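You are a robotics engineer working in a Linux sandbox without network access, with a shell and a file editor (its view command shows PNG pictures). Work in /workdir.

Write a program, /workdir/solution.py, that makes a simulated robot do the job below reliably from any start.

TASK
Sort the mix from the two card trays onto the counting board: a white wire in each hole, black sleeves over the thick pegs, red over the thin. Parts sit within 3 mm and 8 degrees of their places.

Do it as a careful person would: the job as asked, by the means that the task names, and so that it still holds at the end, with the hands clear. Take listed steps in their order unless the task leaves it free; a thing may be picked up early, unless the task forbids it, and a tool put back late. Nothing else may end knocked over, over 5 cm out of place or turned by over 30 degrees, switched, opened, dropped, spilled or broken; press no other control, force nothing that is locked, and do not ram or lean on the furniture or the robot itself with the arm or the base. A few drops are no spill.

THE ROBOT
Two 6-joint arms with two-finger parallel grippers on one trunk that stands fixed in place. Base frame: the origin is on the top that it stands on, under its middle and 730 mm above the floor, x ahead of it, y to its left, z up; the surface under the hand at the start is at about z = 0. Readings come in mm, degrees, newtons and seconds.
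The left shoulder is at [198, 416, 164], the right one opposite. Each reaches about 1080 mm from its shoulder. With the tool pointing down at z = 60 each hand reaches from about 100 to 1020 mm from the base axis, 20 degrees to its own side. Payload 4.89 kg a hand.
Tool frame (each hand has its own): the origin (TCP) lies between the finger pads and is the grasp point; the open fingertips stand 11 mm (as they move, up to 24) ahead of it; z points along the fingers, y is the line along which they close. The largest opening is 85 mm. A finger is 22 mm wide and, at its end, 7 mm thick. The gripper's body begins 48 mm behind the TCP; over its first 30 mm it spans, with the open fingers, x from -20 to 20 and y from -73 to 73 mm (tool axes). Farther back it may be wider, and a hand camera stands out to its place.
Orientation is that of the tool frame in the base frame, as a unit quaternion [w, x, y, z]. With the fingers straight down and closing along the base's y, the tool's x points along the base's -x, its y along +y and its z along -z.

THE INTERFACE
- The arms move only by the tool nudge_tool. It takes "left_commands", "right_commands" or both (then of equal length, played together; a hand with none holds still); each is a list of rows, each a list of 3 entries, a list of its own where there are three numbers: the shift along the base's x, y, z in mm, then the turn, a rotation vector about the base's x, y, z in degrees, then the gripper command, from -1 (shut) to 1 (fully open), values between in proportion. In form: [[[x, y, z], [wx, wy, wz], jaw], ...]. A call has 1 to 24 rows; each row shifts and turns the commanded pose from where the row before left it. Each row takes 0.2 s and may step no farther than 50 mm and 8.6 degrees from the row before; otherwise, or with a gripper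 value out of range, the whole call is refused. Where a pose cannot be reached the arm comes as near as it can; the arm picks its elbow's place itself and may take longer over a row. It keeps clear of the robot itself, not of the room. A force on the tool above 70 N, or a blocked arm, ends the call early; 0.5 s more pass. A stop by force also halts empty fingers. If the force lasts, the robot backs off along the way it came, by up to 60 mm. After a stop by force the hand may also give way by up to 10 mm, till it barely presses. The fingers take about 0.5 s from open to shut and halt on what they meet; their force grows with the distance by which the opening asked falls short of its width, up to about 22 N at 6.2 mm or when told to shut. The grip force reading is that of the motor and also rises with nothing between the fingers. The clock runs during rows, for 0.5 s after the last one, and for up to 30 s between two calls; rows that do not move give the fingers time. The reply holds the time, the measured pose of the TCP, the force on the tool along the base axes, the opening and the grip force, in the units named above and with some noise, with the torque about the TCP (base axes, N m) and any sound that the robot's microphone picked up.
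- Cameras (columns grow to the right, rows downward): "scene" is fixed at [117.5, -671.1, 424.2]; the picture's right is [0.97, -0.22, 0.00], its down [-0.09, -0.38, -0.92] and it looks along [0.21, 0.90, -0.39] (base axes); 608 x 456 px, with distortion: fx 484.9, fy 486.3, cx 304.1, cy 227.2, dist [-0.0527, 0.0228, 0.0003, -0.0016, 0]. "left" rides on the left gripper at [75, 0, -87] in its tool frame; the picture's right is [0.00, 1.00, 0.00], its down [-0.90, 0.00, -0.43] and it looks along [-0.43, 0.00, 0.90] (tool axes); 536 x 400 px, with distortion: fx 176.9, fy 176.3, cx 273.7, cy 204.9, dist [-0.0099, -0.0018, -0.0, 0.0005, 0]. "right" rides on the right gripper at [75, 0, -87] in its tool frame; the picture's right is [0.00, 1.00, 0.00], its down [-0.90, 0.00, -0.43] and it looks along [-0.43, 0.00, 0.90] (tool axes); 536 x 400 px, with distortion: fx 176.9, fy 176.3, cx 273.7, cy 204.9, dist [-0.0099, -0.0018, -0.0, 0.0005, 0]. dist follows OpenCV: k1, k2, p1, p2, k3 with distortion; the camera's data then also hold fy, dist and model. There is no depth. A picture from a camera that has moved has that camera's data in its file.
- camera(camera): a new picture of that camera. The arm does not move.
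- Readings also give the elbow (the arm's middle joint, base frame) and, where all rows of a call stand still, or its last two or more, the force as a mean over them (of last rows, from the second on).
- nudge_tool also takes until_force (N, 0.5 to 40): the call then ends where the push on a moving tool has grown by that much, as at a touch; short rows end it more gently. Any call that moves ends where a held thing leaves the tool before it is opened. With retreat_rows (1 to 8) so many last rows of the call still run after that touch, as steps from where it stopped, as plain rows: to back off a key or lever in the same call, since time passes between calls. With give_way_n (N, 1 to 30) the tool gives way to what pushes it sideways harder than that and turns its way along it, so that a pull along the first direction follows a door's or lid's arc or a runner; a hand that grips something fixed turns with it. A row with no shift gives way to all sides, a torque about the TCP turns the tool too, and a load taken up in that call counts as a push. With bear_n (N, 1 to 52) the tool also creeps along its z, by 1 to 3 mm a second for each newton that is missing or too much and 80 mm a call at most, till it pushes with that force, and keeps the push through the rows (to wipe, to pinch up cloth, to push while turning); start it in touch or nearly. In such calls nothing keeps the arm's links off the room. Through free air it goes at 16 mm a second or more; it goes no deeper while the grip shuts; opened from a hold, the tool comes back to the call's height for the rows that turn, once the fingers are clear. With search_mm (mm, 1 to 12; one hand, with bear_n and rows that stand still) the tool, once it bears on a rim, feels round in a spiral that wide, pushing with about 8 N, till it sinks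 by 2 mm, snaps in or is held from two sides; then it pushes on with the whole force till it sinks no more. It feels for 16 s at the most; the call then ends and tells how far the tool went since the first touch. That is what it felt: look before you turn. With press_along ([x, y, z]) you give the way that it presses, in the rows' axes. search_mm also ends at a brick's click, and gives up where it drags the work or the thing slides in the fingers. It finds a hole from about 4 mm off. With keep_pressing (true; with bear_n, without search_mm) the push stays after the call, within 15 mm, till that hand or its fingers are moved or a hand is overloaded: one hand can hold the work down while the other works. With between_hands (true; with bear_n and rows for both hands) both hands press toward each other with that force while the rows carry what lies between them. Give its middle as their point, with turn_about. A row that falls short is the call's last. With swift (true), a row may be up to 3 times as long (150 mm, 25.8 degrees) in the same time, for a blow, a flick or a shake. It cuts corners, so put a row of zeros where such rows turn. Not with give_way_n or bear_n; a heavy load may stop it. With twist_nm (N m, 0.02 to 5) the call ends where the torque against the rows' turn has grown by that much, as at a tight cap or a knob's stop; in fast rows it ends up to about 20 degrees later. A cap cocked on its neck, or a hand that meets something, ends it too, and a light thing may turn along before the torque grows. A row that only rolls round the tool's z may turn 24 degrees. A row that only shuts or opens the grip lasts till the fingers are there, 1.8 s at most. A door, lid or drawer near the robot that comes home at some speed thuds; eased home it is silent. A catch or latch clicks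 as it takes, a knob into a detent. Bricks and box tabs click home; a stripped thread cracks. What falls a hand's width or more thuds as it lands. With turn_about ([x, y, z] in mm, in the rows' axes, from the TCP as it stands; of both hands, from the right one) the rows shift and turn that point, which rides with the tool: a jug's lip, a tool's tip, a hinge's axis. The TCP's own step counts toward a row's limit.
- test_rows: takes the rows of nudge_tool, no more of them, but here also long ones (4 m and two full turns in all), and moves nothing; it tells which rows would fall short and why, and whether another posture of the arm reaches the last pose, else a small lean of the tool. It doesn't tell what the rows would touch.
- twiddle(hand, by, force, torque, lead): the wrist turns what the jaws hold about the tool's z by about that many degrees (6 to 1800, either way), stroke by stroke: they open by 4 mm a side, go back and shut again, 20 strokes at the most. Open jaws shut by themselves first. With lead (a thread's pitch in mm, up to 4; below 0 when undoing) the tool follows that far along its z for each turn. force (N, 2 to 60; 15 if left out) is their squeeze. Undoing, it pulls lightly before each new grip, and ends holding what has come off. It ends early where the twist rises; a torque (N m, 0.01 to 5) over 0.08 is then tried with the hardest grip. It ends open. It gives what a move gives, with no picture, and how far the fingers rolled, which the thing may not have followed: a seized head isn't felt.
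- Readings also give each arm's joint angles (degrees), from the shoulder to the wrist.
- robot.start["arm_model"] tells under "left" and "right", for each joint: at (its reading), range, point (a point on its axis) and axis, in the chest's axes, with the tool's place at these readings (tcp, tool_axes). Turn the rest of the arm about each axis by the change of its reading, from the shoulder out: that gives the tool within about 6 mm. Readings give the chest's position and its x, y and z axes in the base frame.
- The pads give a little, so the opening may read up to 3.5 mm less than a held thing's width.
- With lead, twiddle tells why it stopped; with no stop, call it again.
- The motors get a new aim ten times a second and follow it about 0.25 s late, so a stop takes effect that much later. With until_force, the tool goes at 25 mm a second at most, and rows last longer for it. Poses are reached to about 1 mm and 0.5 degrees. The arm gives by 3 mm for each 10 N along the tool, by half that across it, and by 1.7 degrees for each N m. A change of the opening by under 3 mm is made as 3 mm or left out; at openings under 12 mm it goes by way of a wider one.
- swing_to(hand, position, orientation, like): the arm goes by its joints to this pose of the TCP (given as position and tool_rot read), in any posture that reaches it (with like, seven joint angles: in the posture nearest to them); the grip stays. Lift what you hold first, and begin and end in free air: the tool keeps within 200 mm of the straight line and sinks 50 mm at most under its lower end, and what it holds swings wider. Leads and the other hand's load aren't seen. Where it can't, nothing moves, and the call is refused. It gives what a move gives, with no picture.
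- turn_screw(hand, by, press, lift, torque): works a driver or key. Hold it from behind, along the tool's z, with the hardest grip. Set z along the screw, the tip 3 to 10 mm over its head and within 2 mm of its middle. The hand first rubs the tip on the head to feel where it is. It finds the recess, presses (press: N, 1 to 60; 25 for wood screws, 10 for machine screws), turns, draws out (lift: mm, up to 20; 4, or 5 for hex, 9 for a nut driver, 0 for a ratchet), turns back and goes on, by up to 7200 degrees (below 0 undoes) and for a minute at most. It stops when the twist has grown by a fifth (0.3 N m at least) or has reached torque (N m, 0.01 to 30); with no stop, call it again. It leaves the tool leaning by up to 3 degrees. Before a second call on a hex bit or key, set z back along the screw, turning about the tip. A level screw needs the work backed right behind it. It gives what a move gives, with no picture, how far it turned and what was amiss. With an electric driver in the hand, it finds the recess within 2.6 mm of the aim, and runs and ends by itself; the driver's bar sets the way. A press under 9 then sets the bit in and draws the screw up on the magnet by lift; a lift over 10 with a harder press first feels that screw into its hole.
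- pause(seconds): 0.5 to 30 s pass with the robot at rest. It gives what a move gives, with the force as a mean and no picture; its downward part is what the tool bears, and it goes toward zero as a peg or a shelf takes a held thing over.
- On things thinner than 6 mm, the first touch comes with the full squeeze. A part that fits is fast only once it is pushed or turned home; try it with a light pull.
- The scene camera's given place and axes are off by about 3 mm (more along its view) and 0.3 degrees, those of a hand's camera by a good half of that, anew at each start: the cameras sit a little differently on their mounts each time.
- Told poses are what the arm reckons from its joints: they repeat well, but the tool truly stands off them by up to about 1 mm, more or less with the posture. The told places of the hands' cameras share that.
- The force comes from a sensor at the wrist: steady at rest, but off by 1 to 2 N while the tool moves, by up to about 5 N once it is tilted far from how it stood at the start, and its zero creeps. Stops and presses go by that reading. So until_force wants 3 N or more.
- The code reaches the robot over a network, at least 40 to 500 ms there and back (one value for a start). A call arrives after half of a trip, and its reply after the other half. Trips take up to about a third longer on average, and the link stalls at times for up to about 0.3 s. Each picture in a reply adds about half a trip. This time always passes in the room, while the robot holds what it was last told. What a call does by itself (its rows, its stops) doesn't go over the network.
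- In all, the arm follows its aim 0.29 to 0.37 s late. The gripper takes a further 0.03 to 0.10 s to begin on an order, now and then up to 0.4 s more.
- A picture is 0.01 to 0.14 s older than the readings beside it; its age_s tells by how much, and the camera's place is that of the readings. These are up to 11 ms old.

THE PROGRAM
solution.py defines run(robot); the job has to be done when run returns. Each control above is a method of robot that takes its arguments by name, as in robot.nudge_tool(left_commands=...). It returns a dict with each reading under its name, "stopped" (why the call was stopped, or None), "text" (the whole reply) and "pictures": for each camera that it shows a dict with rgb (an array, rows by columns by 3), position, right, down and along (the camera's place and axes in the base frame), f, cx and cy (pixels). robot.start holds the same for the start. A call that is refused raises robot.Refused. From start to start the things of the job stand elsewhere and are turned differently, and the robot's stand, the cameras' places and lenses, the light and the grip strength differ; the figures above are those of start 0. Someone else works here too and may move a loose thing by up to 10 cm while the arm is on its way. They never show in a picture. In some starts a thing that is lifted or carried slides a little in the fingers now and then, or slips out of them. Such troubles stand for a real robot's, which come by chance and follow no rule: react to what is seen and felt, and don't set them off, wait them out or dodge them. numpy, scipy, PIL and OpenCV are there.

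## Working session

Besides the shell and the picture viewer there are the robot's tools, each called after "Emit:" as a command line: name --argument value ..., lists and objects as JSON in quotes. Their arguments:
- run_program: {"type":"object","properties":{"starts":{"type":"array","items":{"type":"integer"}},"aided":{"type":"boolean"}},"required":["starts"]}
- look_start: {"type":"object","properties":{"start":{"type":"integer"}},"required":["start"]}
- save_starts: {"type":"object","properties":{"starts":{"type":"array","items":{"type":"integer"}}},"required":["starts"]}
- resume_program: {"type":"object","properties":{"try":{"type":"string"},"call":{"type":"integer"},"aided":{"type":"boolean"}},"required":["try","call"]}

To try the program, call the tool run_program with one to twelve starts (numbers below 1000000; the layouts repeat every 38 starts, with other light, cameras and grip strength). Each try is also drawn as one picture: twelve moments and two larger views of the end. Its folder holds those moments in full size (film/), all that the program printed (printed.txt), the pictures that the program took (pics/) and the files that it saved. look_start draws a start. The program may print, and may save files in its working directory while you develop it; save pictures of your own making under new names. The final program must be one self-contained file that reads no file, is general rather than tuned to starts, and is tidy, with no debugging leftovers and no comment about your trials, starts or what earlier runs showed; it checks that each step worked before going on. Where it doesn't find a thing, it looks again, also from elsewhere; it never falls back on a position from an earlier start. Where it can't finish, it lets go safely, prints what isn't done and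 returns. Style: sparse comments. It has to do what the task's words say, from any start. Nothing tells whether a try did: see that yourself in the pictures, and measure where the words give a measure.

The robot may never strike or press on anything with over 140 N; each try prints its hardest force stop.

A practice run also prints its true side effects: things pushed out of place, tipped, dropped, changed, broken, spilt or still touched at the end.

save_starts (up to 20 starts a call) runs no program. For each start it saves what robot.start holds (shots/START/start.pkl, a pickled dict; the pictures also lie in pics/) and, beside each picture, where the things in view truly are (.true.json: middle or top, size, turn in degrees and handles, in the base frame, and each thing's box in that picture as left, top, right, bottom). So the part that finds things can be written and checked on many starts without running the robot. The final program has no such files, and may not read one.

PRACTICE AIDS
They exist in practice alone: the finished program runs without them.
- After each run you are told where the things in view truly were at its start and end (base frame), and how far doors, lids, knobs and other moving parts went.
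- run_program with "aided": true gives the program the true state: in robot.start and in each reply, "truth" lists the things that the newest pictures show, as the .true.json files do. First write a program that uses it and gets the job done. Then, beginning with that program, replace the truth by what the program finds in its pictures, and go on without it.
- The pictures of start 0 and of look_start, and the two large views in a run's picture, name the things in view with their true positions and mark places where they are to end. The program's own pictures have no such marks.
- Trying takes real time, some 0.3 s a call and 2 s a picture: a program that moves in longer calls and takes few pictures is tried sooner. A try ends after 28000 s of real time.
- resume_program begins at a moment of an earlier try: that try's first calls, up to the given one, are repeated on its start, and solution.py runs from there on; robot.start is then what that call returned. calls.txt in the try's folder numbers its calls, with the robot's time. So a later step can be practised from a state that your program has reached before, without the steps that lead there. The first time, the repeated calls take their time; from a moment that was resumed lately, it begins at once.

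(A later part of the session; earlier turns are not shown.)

View /workdir/v/scenes.png

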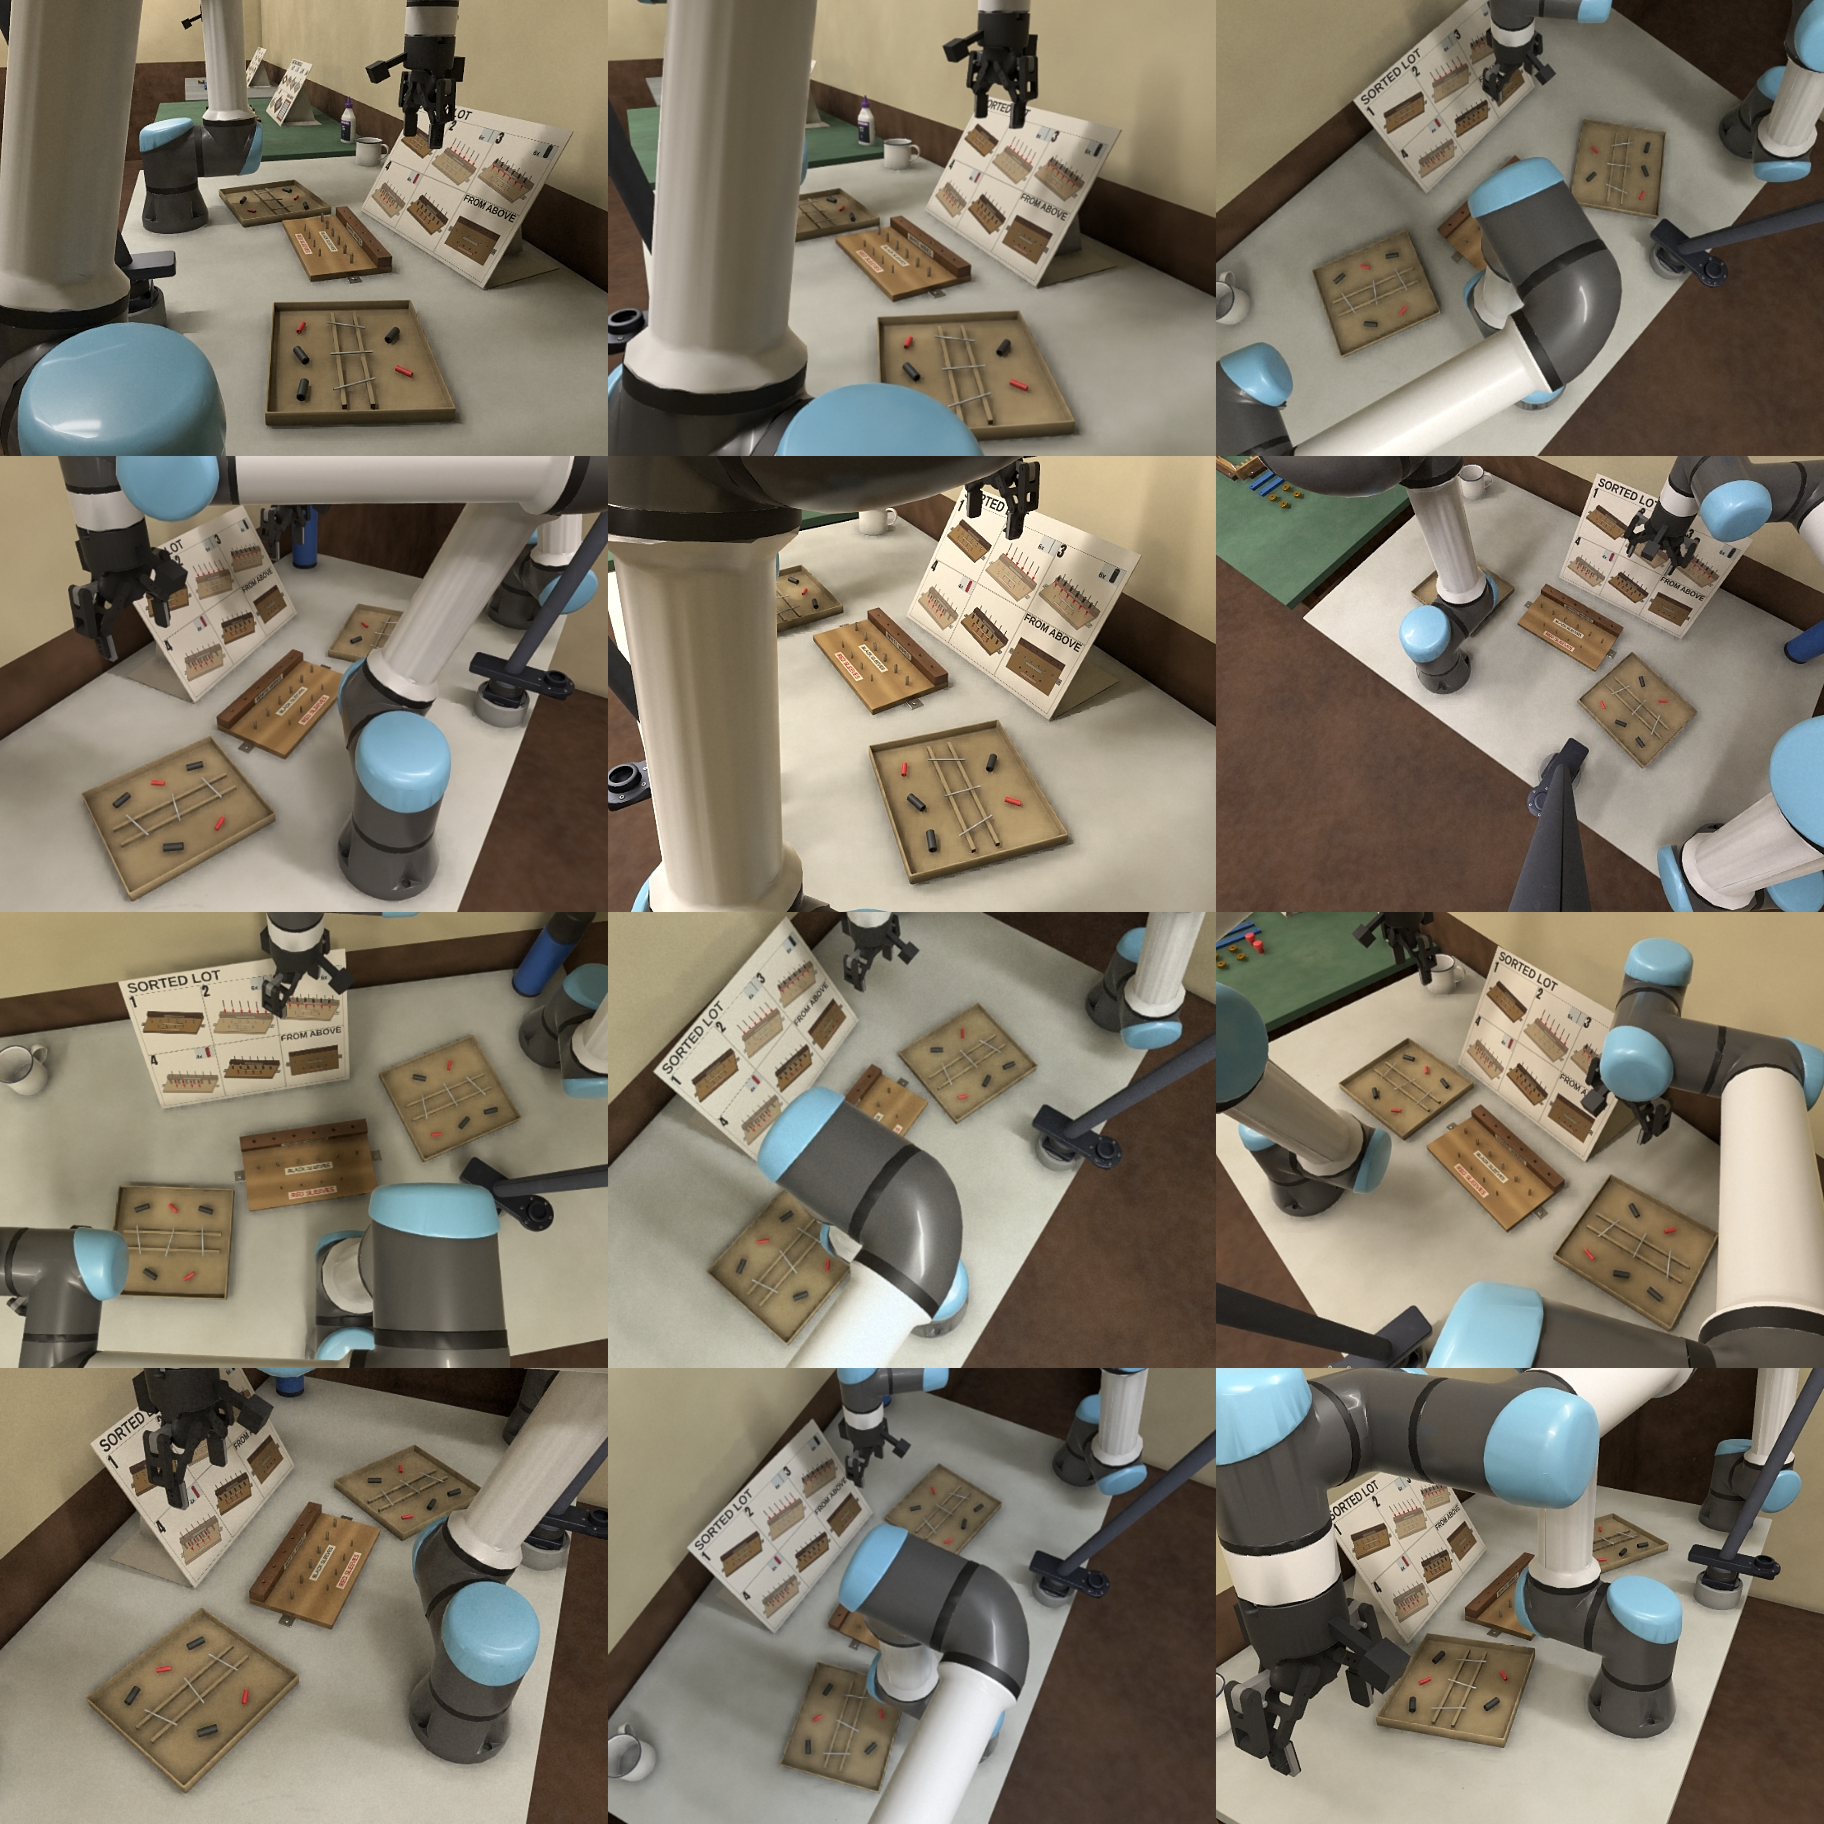

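View /workdir/v/r0.png

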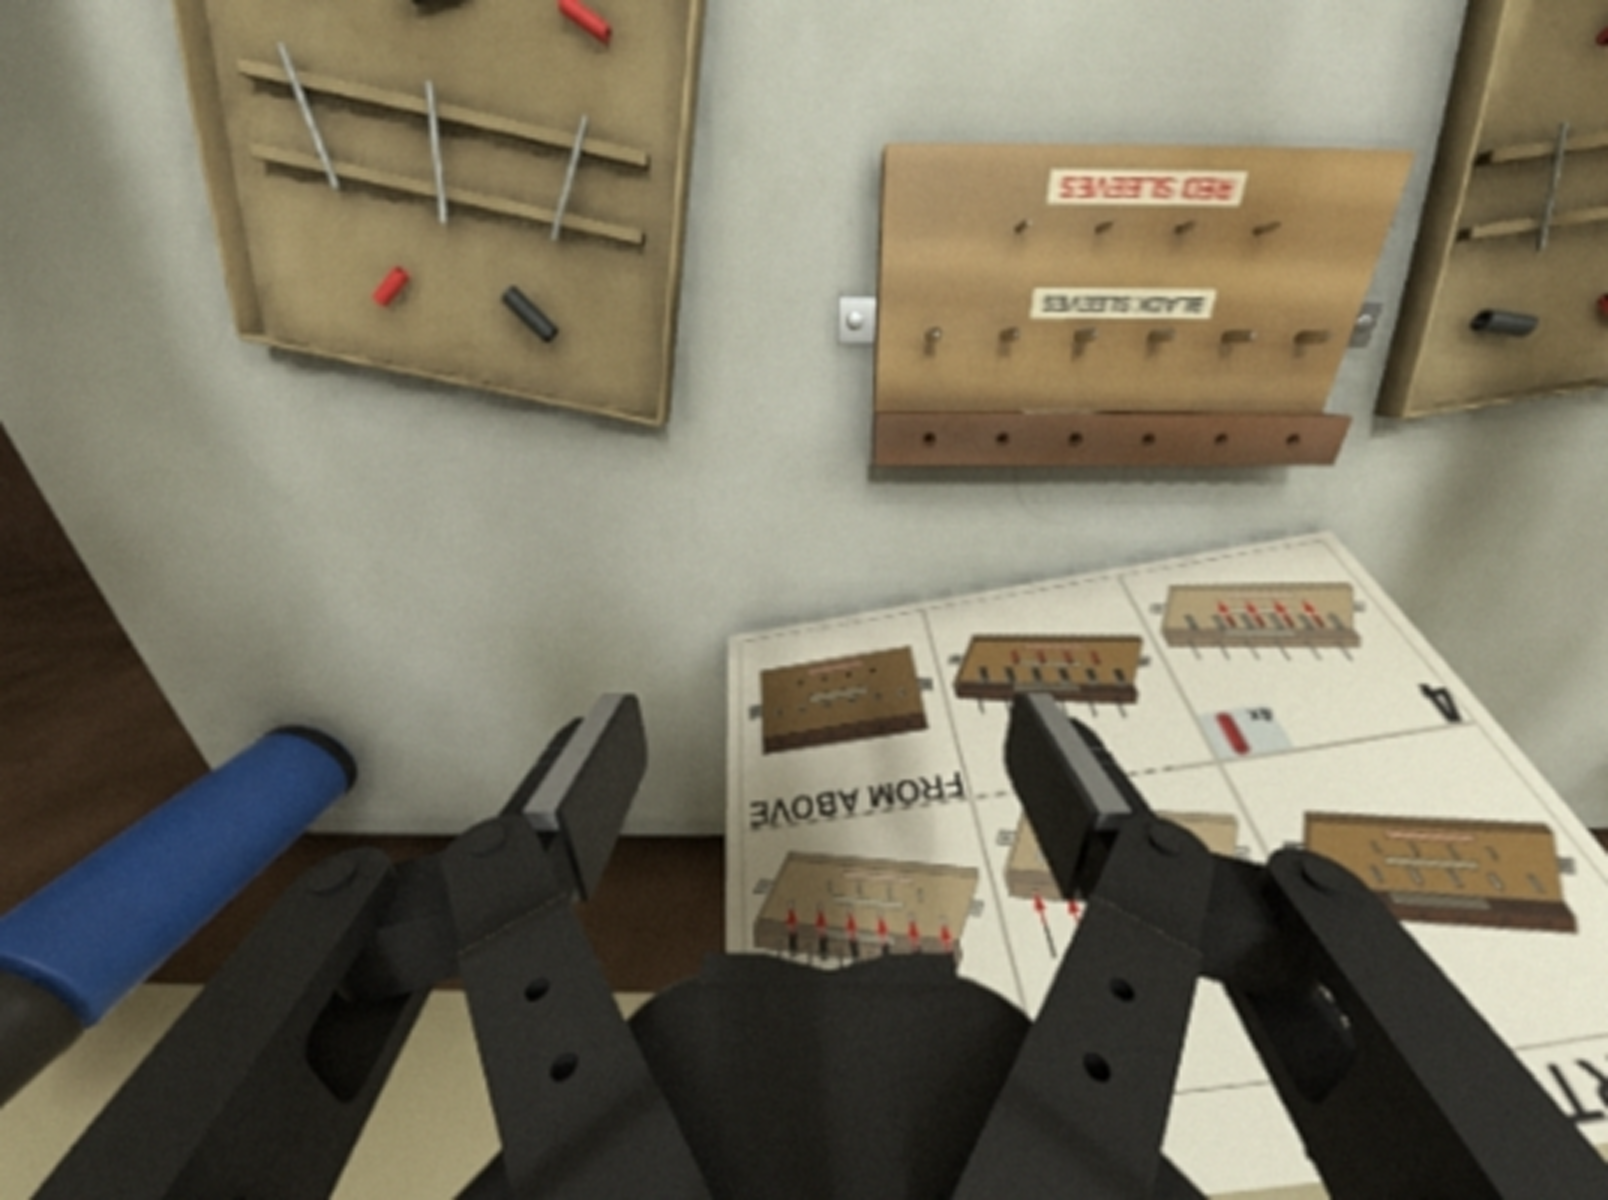

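Emit:
save_starts --starts '[20,21,22,23,24,25,26,27,28,29,30,31,32,33,34,35,36,37,38,39]'

```text
shots/20: start.pkl, pics/000_scene.true.json, pics/000_right.true.json, pics/000_left.true.json
shots/21: start.pkl, pics/000_scene.true.json, pics/000_right.true.json, pics/000_left.true.json
shots/22: start.pkl, pics/000_scene.true.json, pics/000_right.true.json, pics/000_left.true.json
shots/23: start.pkl, pics/000_scene.true.json, pics/000_right.true.json, pics/000_left.true.json
shots/24: start.pkl, pics/000_scene.true.json, pics/000_right.true.json, pics/000_left.true.json
shots/25: start.pkl, pics/000_scene.true.json, pics/000_right.true.json, pics/000_left.true.json
shots/26: start.pkl, pics/000_scene.true.json, pics/000_right.true.json, pics/000_left.true.json
shots/27: start.pkl, pics/000_scene.true.json, pics/000_right.true.json, pics/000_left.true.json
shots/28: start.pkl, pics/000_scene.true.json, pics/000_right.true.json, pics/000_left.true.json
shots/29: start.pkl, pics/000_scene.true.json, pics/000_right.true.json, pics/000_left.true.json
shots/30: start.pkl, pics/000_scene.true.json, pics/000_right.true.json, pics/000_left.true.json
shots/31: start.pkl, pics/000_scene.true.json, pics/000_right.true.json, pics/000_left.true.json
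shots/32: start.pkl, pics/000_scene.true.json, pics/000_right.true.json, pics/000_left.true.json
shots/33: start.pkl, pics/000_scene.true.json, pics/000_right.true.json, pics/000_left.true.json
shots/34: start.pkl, pics/000_scene.true.json, pics/000_right.true.json, pics/000_left.true.json
shots/35: start.pkl, pics/000_scene.true.json, pics/000_right.true.json, pics/000_left.true.json
shots/36: start.pkl, pics/000_scene.true.json, pics/000_right.true.json, pics/000_left.true.json
shots/37: start.pkl, pics/000_scene.true.json, pics/000_right.true.json, pics/000_left.true.json
shots/38: start.pkl, pics/000_scene.true.json, pics/000_right.true.json, pics/000_left.true.json
shots/39: start.pkl, pics/000_scene.true.json, pics/000_right.true.json, pics/000_left.true.json
```

```bash
cd /workdir; mkdir -p dev; cat > dev/util.py <<'E'
import json,pickle,numpy as np,cv2
def load(s):
    st=pickle.load(open(f'/workdir/shots/{s}/start.pkl','rb'))
    th={}
    for c in ['scene','right','left']:
        d=json.load(open(f'/workdir/shots/{s}/pics/000_{c}.true.json'))
        for t in d['things']: th[tuple(t['centre'])]=t
    return st,list(th.values())
def proj(p,P):
    P=np.asarray(P,float)
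    R=np.array([p['right'],p['down'],p['along']])
    c=(P-np.array(p['position']))@R.T
    z=np.where(c[...,2]>1,c[...,2],np.nan)
    x=c[...,0]/z;y=c[...,1]/z
    k1,k2,p1,p2,k3=p['dist'];r2=x*x+y*y
    r2=np.where(r2>4.5,np.nan,r2)
    g=1+k1*r2+k2*r2**2+k3*r2**3
    xd=x*g+2*p1*x*y+p2*(r2+2*x*x);yd=y*g+p1*(r2+2*y*y)+2*p2*x*y
    return np.stack([p['f']*xd+p['cx'],p['fy']*yd+p['cy']],-1)
def top(p,x0,x1,y0,y1,z,res):
    xs=np.arange(x1,x0,-res);ys=np.arange(y1,y0,-res)
    X,Y=np.meshgrid(xs,ys,indexing='ij')
    uv=np.nan_to_num(proj(p,np.stack([X,Y,np.full_like(X,z,dtype=float)],-1)),nan=-10).astype(np.float32)
    return cv2.remap(p['rgb'],uv[...,0],uv[...,1],cv2.INTER_CUBIC)
def save(n,im): cv2.imwrite('/workdir/v/'+n+'.png',np.ascontiguousarray(im[...,::-1]) if im.ndim==3 else im)
def grid(ims,n):
    h=max(i.shape[0] for i in ims);w=max(i.shape[1] for i in ims)
    ims=[np.pad(i,((0,h-i.shape[0]),(0,w-i.shape[1]),(0,0))) for i in ims]
    while len(ims)%n: ims.append(np.zeros_like(ims[0]))
    return np.vstack([np.hstack(ims[i:i+n]) for i in range(0,len(ims),n)])
E
cd dev; python3 -c "
from util import *
ims=[]
for s in range(38):
    st,th=load(s)
    im=top(st['pictures']['right'],0,800,-450,750,5,3.3)
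    cv2.putText(im,str(s),(3,15),0,.5,(255,255,0),1)
    ims.append(im)
    L=np.array([t['centre'] for t in th if t['centre'][1]>200 and 'wire' in t['name']]);R=np.array([t['centre'] for t in th if t['centre'][1]<200 and 'wire' in t['name']])
    L=L[np.argsort(L[:,1])];R=R[np.argsort(R[:,1])]
    f=lambda A:(A.mean(0)[:2].round(),round(np.degrees(np.arctan2(*(A[-1]-A[0])[[1,0]])))-90)
    print(s,len(th),f(L),f(R),st['left_position'],st['right_position'],st['left_tool_rot'][1],st['right_tool_rot'][1])
save('tops',grid(ims,5))
"
```

```text
0 16 (array([298., 480.]), 10) (array([ 298., -158.]), -12) [207.5, 920.1, 332.3] [473.4, 34.5, 261.3] 0.0 0.0
1 16 (array([309., 499.]), 1) (array([ 296., -146.]), -24) [207.0, 924.3, 263.8] [472.8, 42.5, 295.3] 0.0 0.0
2 16 (array([452., 536.]), -22) (array([ 246., -103.]), 33) [318.9, 793.5, 315.3] [472.2, 45.7, 294.1] 0.0 0.0
3 16 (array([386., 523.]), -23) (array([ 304., -131.]), 10) [408.3, 502.4, 320.1] [472.9, 45.2, 262.6] 0.001 0.0
4 16 (array([287., 524.]), 2) (array([ 327., -160.]), -14) [208.0, 921.6, 284.7] [474.7, 6.1, 331.7] 0.0 0.001
5 16 (array([295., 542.]), -4) (array([270., -83.]), -14) [207.4, 920.6, 321.7] [466.4, 88.1, 277.0] 0.0 0.0
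6 16 (array([467., 452.]), -55) (array([ 176., -153.]), -31) [492.6, 566.0, 248.2] [475.0, 3.9, 336.4] 0.0 0.0
7 16 (array([335., 519.]), -4) (array([280., -79.]), -20) [207.3, 922.4, 347.8] [474.8, -0.2, 272.1] 0.001 0.0
8 16 (array([367., 519.]), 8) (array([ 462., -126.]), 13) [424.6, 487.0, 320.8] [474.4, -14.7, 274.0] 0.0 0.0
9 16 (array([446., 536.]), -16) (array([281., -91.]), -32) [430.3, 455.1, 352.5] [473.3, 32.7, 313.3] 0.001 0.0
10 16 (array([299., 522.]), 12) (array([342., -98.]), -14) [208.3, 915.4, 335.3] [472.0, 49.7, 269.4] 0.0 0.0
11 16 (array([345., 518.]), 15) (array([ 310., -124.]), -30) [207.7, 917.3, 331.8] [386.4, 39.7, 329.0] 0.0 0.0
12 16 (array([331., 550.]), 16) (array([ 419., -139.]), 0) [207.8, 921.2, 328.0] [383.8, 62.8, 351.4] 0.0 0.001
13 16 (array([359., 536.]), -21) (array([ 376., -154.]), 22) [216.7, 916.5, 285.4] [383.6, 60.6, 279.7] 0.0 0.0
14 16 (array([284., 478.]), 2) (array([ 279., -145.]), 22) [207.2, 919.8, 281.4] [474.8, 16.7, 255.1] 0.0 0.001
15 16 (array([400., 543.]), 23) (array([ 269., -105.]), 16) [351.1, 889.8, 307.7] [466.7, 85.8, 278.4] 0.0 0.0
16 16 (array([287., 533.]), 9) (array([279., -82.]), -25) [208.1, 911.9, 296.6] [387.5, 26.6, 343.6] 0.0 0.001
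17 16 (array([362., 561.]), 29) (array([ 309., -108.]), 10) [207.8, 915.1, 353.0] [466.8, 87.0, 326.8] 0.0 0.002
18 16 (array([312., 545.]), -14) (array([ 339., -127.]), 3) [207.4, 921.1, 345.9] [473.6, 33.8, 310.5] 0.001 0.0
19 16 (array([304., 497.]), 4) (array([ 246., -125.]), 16) [352.6, 500.1, 318.7] [474.3, 18.9, 289.4] 0.001 0.0
20 16 (array([283., 535.]), -4) (array([310., -79.]), -4) [207.4, 922.2, 298.5] [388.3, 13.3, 338.9] 0.0 0.001
21 16 (array([295., 549.]), -8) (array([262., -90.]), 35) [368.0, 496.8, 282.9] [383.7, 61.9, 325.2] 0.0 0.0
22 16 (array([368., 539.]), 17) (array([ 333., -134.]), -11) [207.6, 912.1, 339.5] [561.3, 1.2, 302.1] 0.0 0.0
23 16 (array([349., 495.]), 21) (array([ 305., -108.]), -26) [394.1, 481.4, 264.3] [471.8, 51.4, 255.9] -0.001 0.001
24 16 (array([336., 552.]), -20) (array([ 352., -118.]), 7) [207.2, 924.7, 298.0] [473.7, 34.0, 297.1] 0.0 0.0
25 16 (array([309., 529.]), 35) (array([ 393., -165.]), 24) [217.9, 910.7, 340.3] [474.6, -8.7, 345.0] 0.0 0.0
26 16 (array([310., 492.]), 14) (array([290., -86.]), -13) [207.0, 926.2, 336.6] [472.5, 47.4, 293.8] 0.0 0.001
27 16 (array([349., 548.]), -27) (array([ 372., -115.]), -16) [207.2, 922.7, 283.8] [383.5, 60.3, 322.9] -0.001 0.0
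28 16 (array([318., 514.]), 29) (array([ 331., -117.]), -9) [206.0, 930.7, 283.2] [464.9, 93.7, 256.6] 0.0 -0.001
29 16 (array([388., 500.]), 5) (array([ 277., -120.]), 19) [360.8, 492.4, 258.9] [388.1, 17.1, 354.5] 0.001 0.001
30 16 (array([326., 558.]), 29) (array([ 386., -138.]), 6) [206.3, 922.1, 311.5] [384.0, 59.5, 336.9] -0.001 -0.001
31 16 (array([440., 550.]), 2) (array([368., -94.]), 5) [166.0, 805.5, 276.1] [383.6, 61.1, 341.7] 0.001 -0.001
32 16 (array([368., 543.]), -19) (array([262., -94.]), -13) [207.3, 926.5, 321.2] [387.9, 22.9, 355.7] 0.003 0.001
33 16 (array([397., 533.]), 9) (array([ 329., -121.]), -20) [408.7, 501.8, 313.3] [385.8, 34.7, 337.3] 0.0 -0.001
34 16 (array([312., 564.]), -2) (array([ 423., -134.]), 7) [206.2, 927.2, 311.5] [467.0, 81.3, 267.6] 0.001 0.0
35 16 (array([493., 465.]), -63) (array([230., -89.]), -90) [385.6, 541.6, 290.9] [473.8, 29.8, 267.3] 0.0 0.0
36 16 (array([450., 503.]), -18) (array([ 405., -149.]), -1) [466.3, 466.0, 342.2] [561.1, -18.4, 326.4] 0.0 0.001
37 16 (array([342., 522.]), -12) (array([ 353., -158.]), 4) [210.4, 923.2, 293.5] [388.4, 12.0, 342.8] 0.0 0.001
```

View /workdir/v/tops.png

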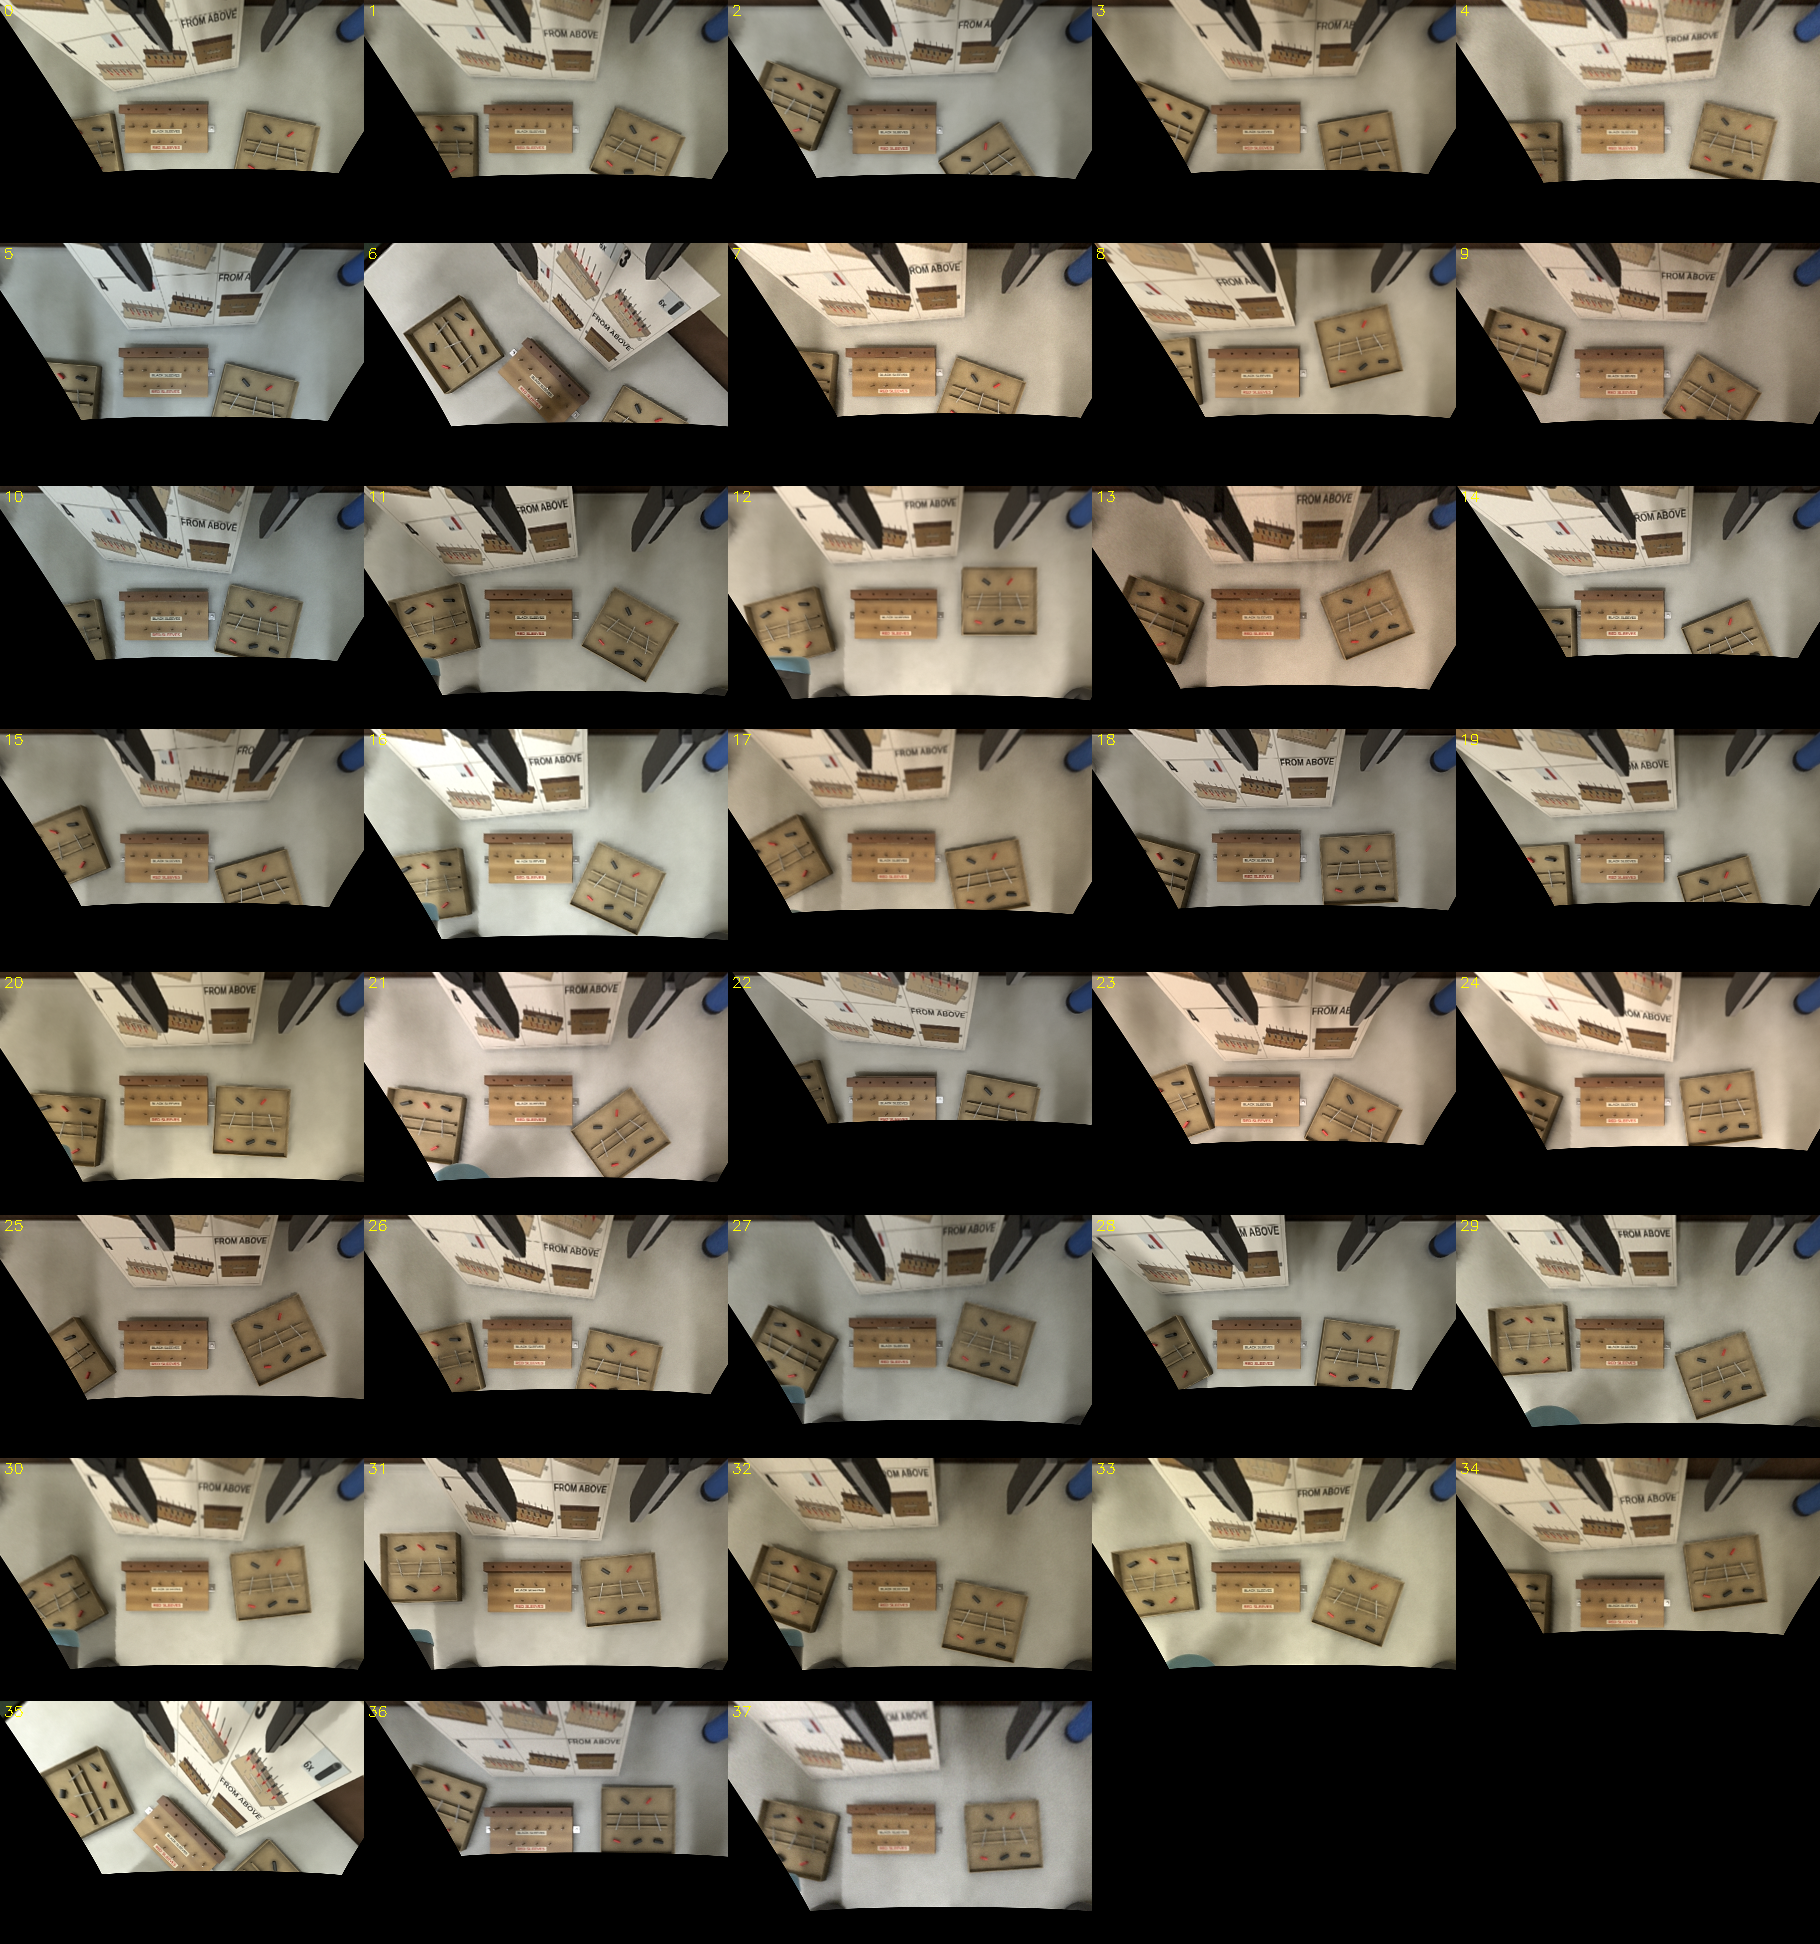

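```bash
cd /workdir/dev; python3 -c "
from util import *
ims=[]
for s in [6,35,38]:
    st,th=load(s)
    for c in ['scene','right','left']: ims.append(st['pictures'][c]['rgb'])
    print(st['arm_model']['left']['point'][0],st['arm_model']['right']['point'][0],st['chest position'],st['chest axes'],st['right_joint angles'],st['left_joint angles'])
save('a',grid(ims,3))
ims=[]
for s,b in [(0,(350,0,500,160)),(1,(320,0,470,160)),(3,(30,60,200,220)),(9,(100,0,270,160)),(11,(0,220,200,420)),(4,(330,0,480,160))]:
    st,th=load(s)
    im=st['pictures']['scene']['rgb'][b[1]:b[3],b[0]:b[2]]
    im=(255*(im/255.)**.6).astype(np.uint8)
    ims.append(cv2.resize(im,None,fx=3,fy=3,interpolation=cv2.INTER_CUBIC))
save('b',grid(ims,3))
for s in range(0,40,3):
    st,th=load(s)
    print({k:st['pictures']['right'][k] for k in ['f','fy','cx','cy','dist']})
"
```

```text
[60.0, 420.0, 0.0] [60.0, -420.0, 0.0] [0.3, -0.0, 163.9] [[1.0, 0.0, 0.0], [0.0, 1.0, 0.0], [0.0, 0.0, 1.0]] [32.5, 11.7, 0.0, 78.5, 90.2, 90.0, 32.5] [-35.7, -5.9, 0.0, 110.2, 104.4, 90.0, -35.7]
[60.0, 420.0, 0.0] [60.0, -420.0, 0.0] [-0.1, 0.2, 163.9] [[1.0, 0.0, 0.0], [0.0, 1.0, 0.0], [0.0, 0.0, 1.0]] [34.7, 14.9, 0.0, 84.7, 99.7, 90.0, 34.7] [-43.2, -23.7, 0.0, 116.7, 93.0, 90.0, -43.2]
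[60.0, 420.0, 0.0] [60.0, -420.0, 0.0] [-0.1, 0.2, 164.0] [[1.0, -0.0004, 0.0], [0.0004, 1.0, 0.0], [0.0, 0.0, 1.0]] [39.8, 20.5, 0.0, 66.5, 87.0, 90.0, 39.9] [-88.5, 1.5, 0.0, 87.8, 89.2, 90.0, -88.4]
{'f': 176.9, 'fy': 176.3, 'cx': 273.7, 'cy': 204.9, 'dist': array([-0.0099, -0.0018, -0.    ,  0.0005,  0.    ])}
{'f': 176.9, 'fy': 176.3, 'cx': 273.7, 'cy': 204.9, 'dist': array([-0.0099, -0.0018, -0.    ,  0.0005,  0.    ])}
{'f': 176.9, 'fy': 176.3, 'cx': 273.7, 'cy': 204.9, 'dist': array([-0.0099, -0.0018, -0.    ,  0.0005,  0.    ])}
{'f': 176.9, 'fy': 176.3, 'cx': 273.7, 'cy': 204.9, 'dist': array([-0.0099, -0.0018, -0.    ,  0.0005,  0.    ])}
{'f': 176.9, 'fy': 176.3, 'cx': 273.7, 'cy': 204.9, 'dist': array([-0.0099, -0.0018, -0.    ,  0.0005,  0.    ])}
{'f': 176.9, 'fy': 176.3, 'cx': 273.7, 'cy': 204.9, 'dist': array([-0.0099, -0.0018, -0.    ,  0.0005,  0.    ])}
{'f': 176.9, 'fy': 176.3, 'cx': 273.7, 'cy': 204.9, 'dist': array([-0.0099, -0.0018, -0.    ,  0.0005,  0.    ])}
{'f': 176.9, 'fy': 176.3, 'cx': 273.7, 'cy': 204.9, 'dist': array([-0.0099, -0.0018, -0.    ,  0.0005,  0.    ])}
{'f': 176.9, 'fy': 176.3, 'cx': 273.7, 'cy': 204.9, 'dist': array([-0.0099, -0.0018, -0.    ,  0.0005,  0.    ])}
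{'f': 176.9, 'fy': 176.3, 'cx': 273.7, 'cy': 204.9, 'dist': array([-0.0099, -0.0018, -0.    ,  0.0005,  0.    ])}
{'f': 176.9, 'fy': 176.3, 'cx': 273.7, 'cy': 204.9, 'dist': array([-0.0099, -0.0018, -0.    ,  0.0005,  0.    ])}
{'f': 176.9, 'fy': 176.3, 'cx': 273.7, 'cy': 204.9, 'dist': array([-0.0099, -0.0018, -0.    ,  0.0005,  0.    ])}
{'f': 176.9, 'fy': 176.3, 'cx': 273.7, 'cy': 204.9, 'dist': array([-0.0099, -0.0018, -0.    ,  0.0005,  0.    ])}
{'f': 176.9, 'fy': 176.3, 'cx': 273.7, 'cy': 204.9, 'dist': array([-0.0099, -0.0018, -0.    ,  0.0005,  0.    ])}
```

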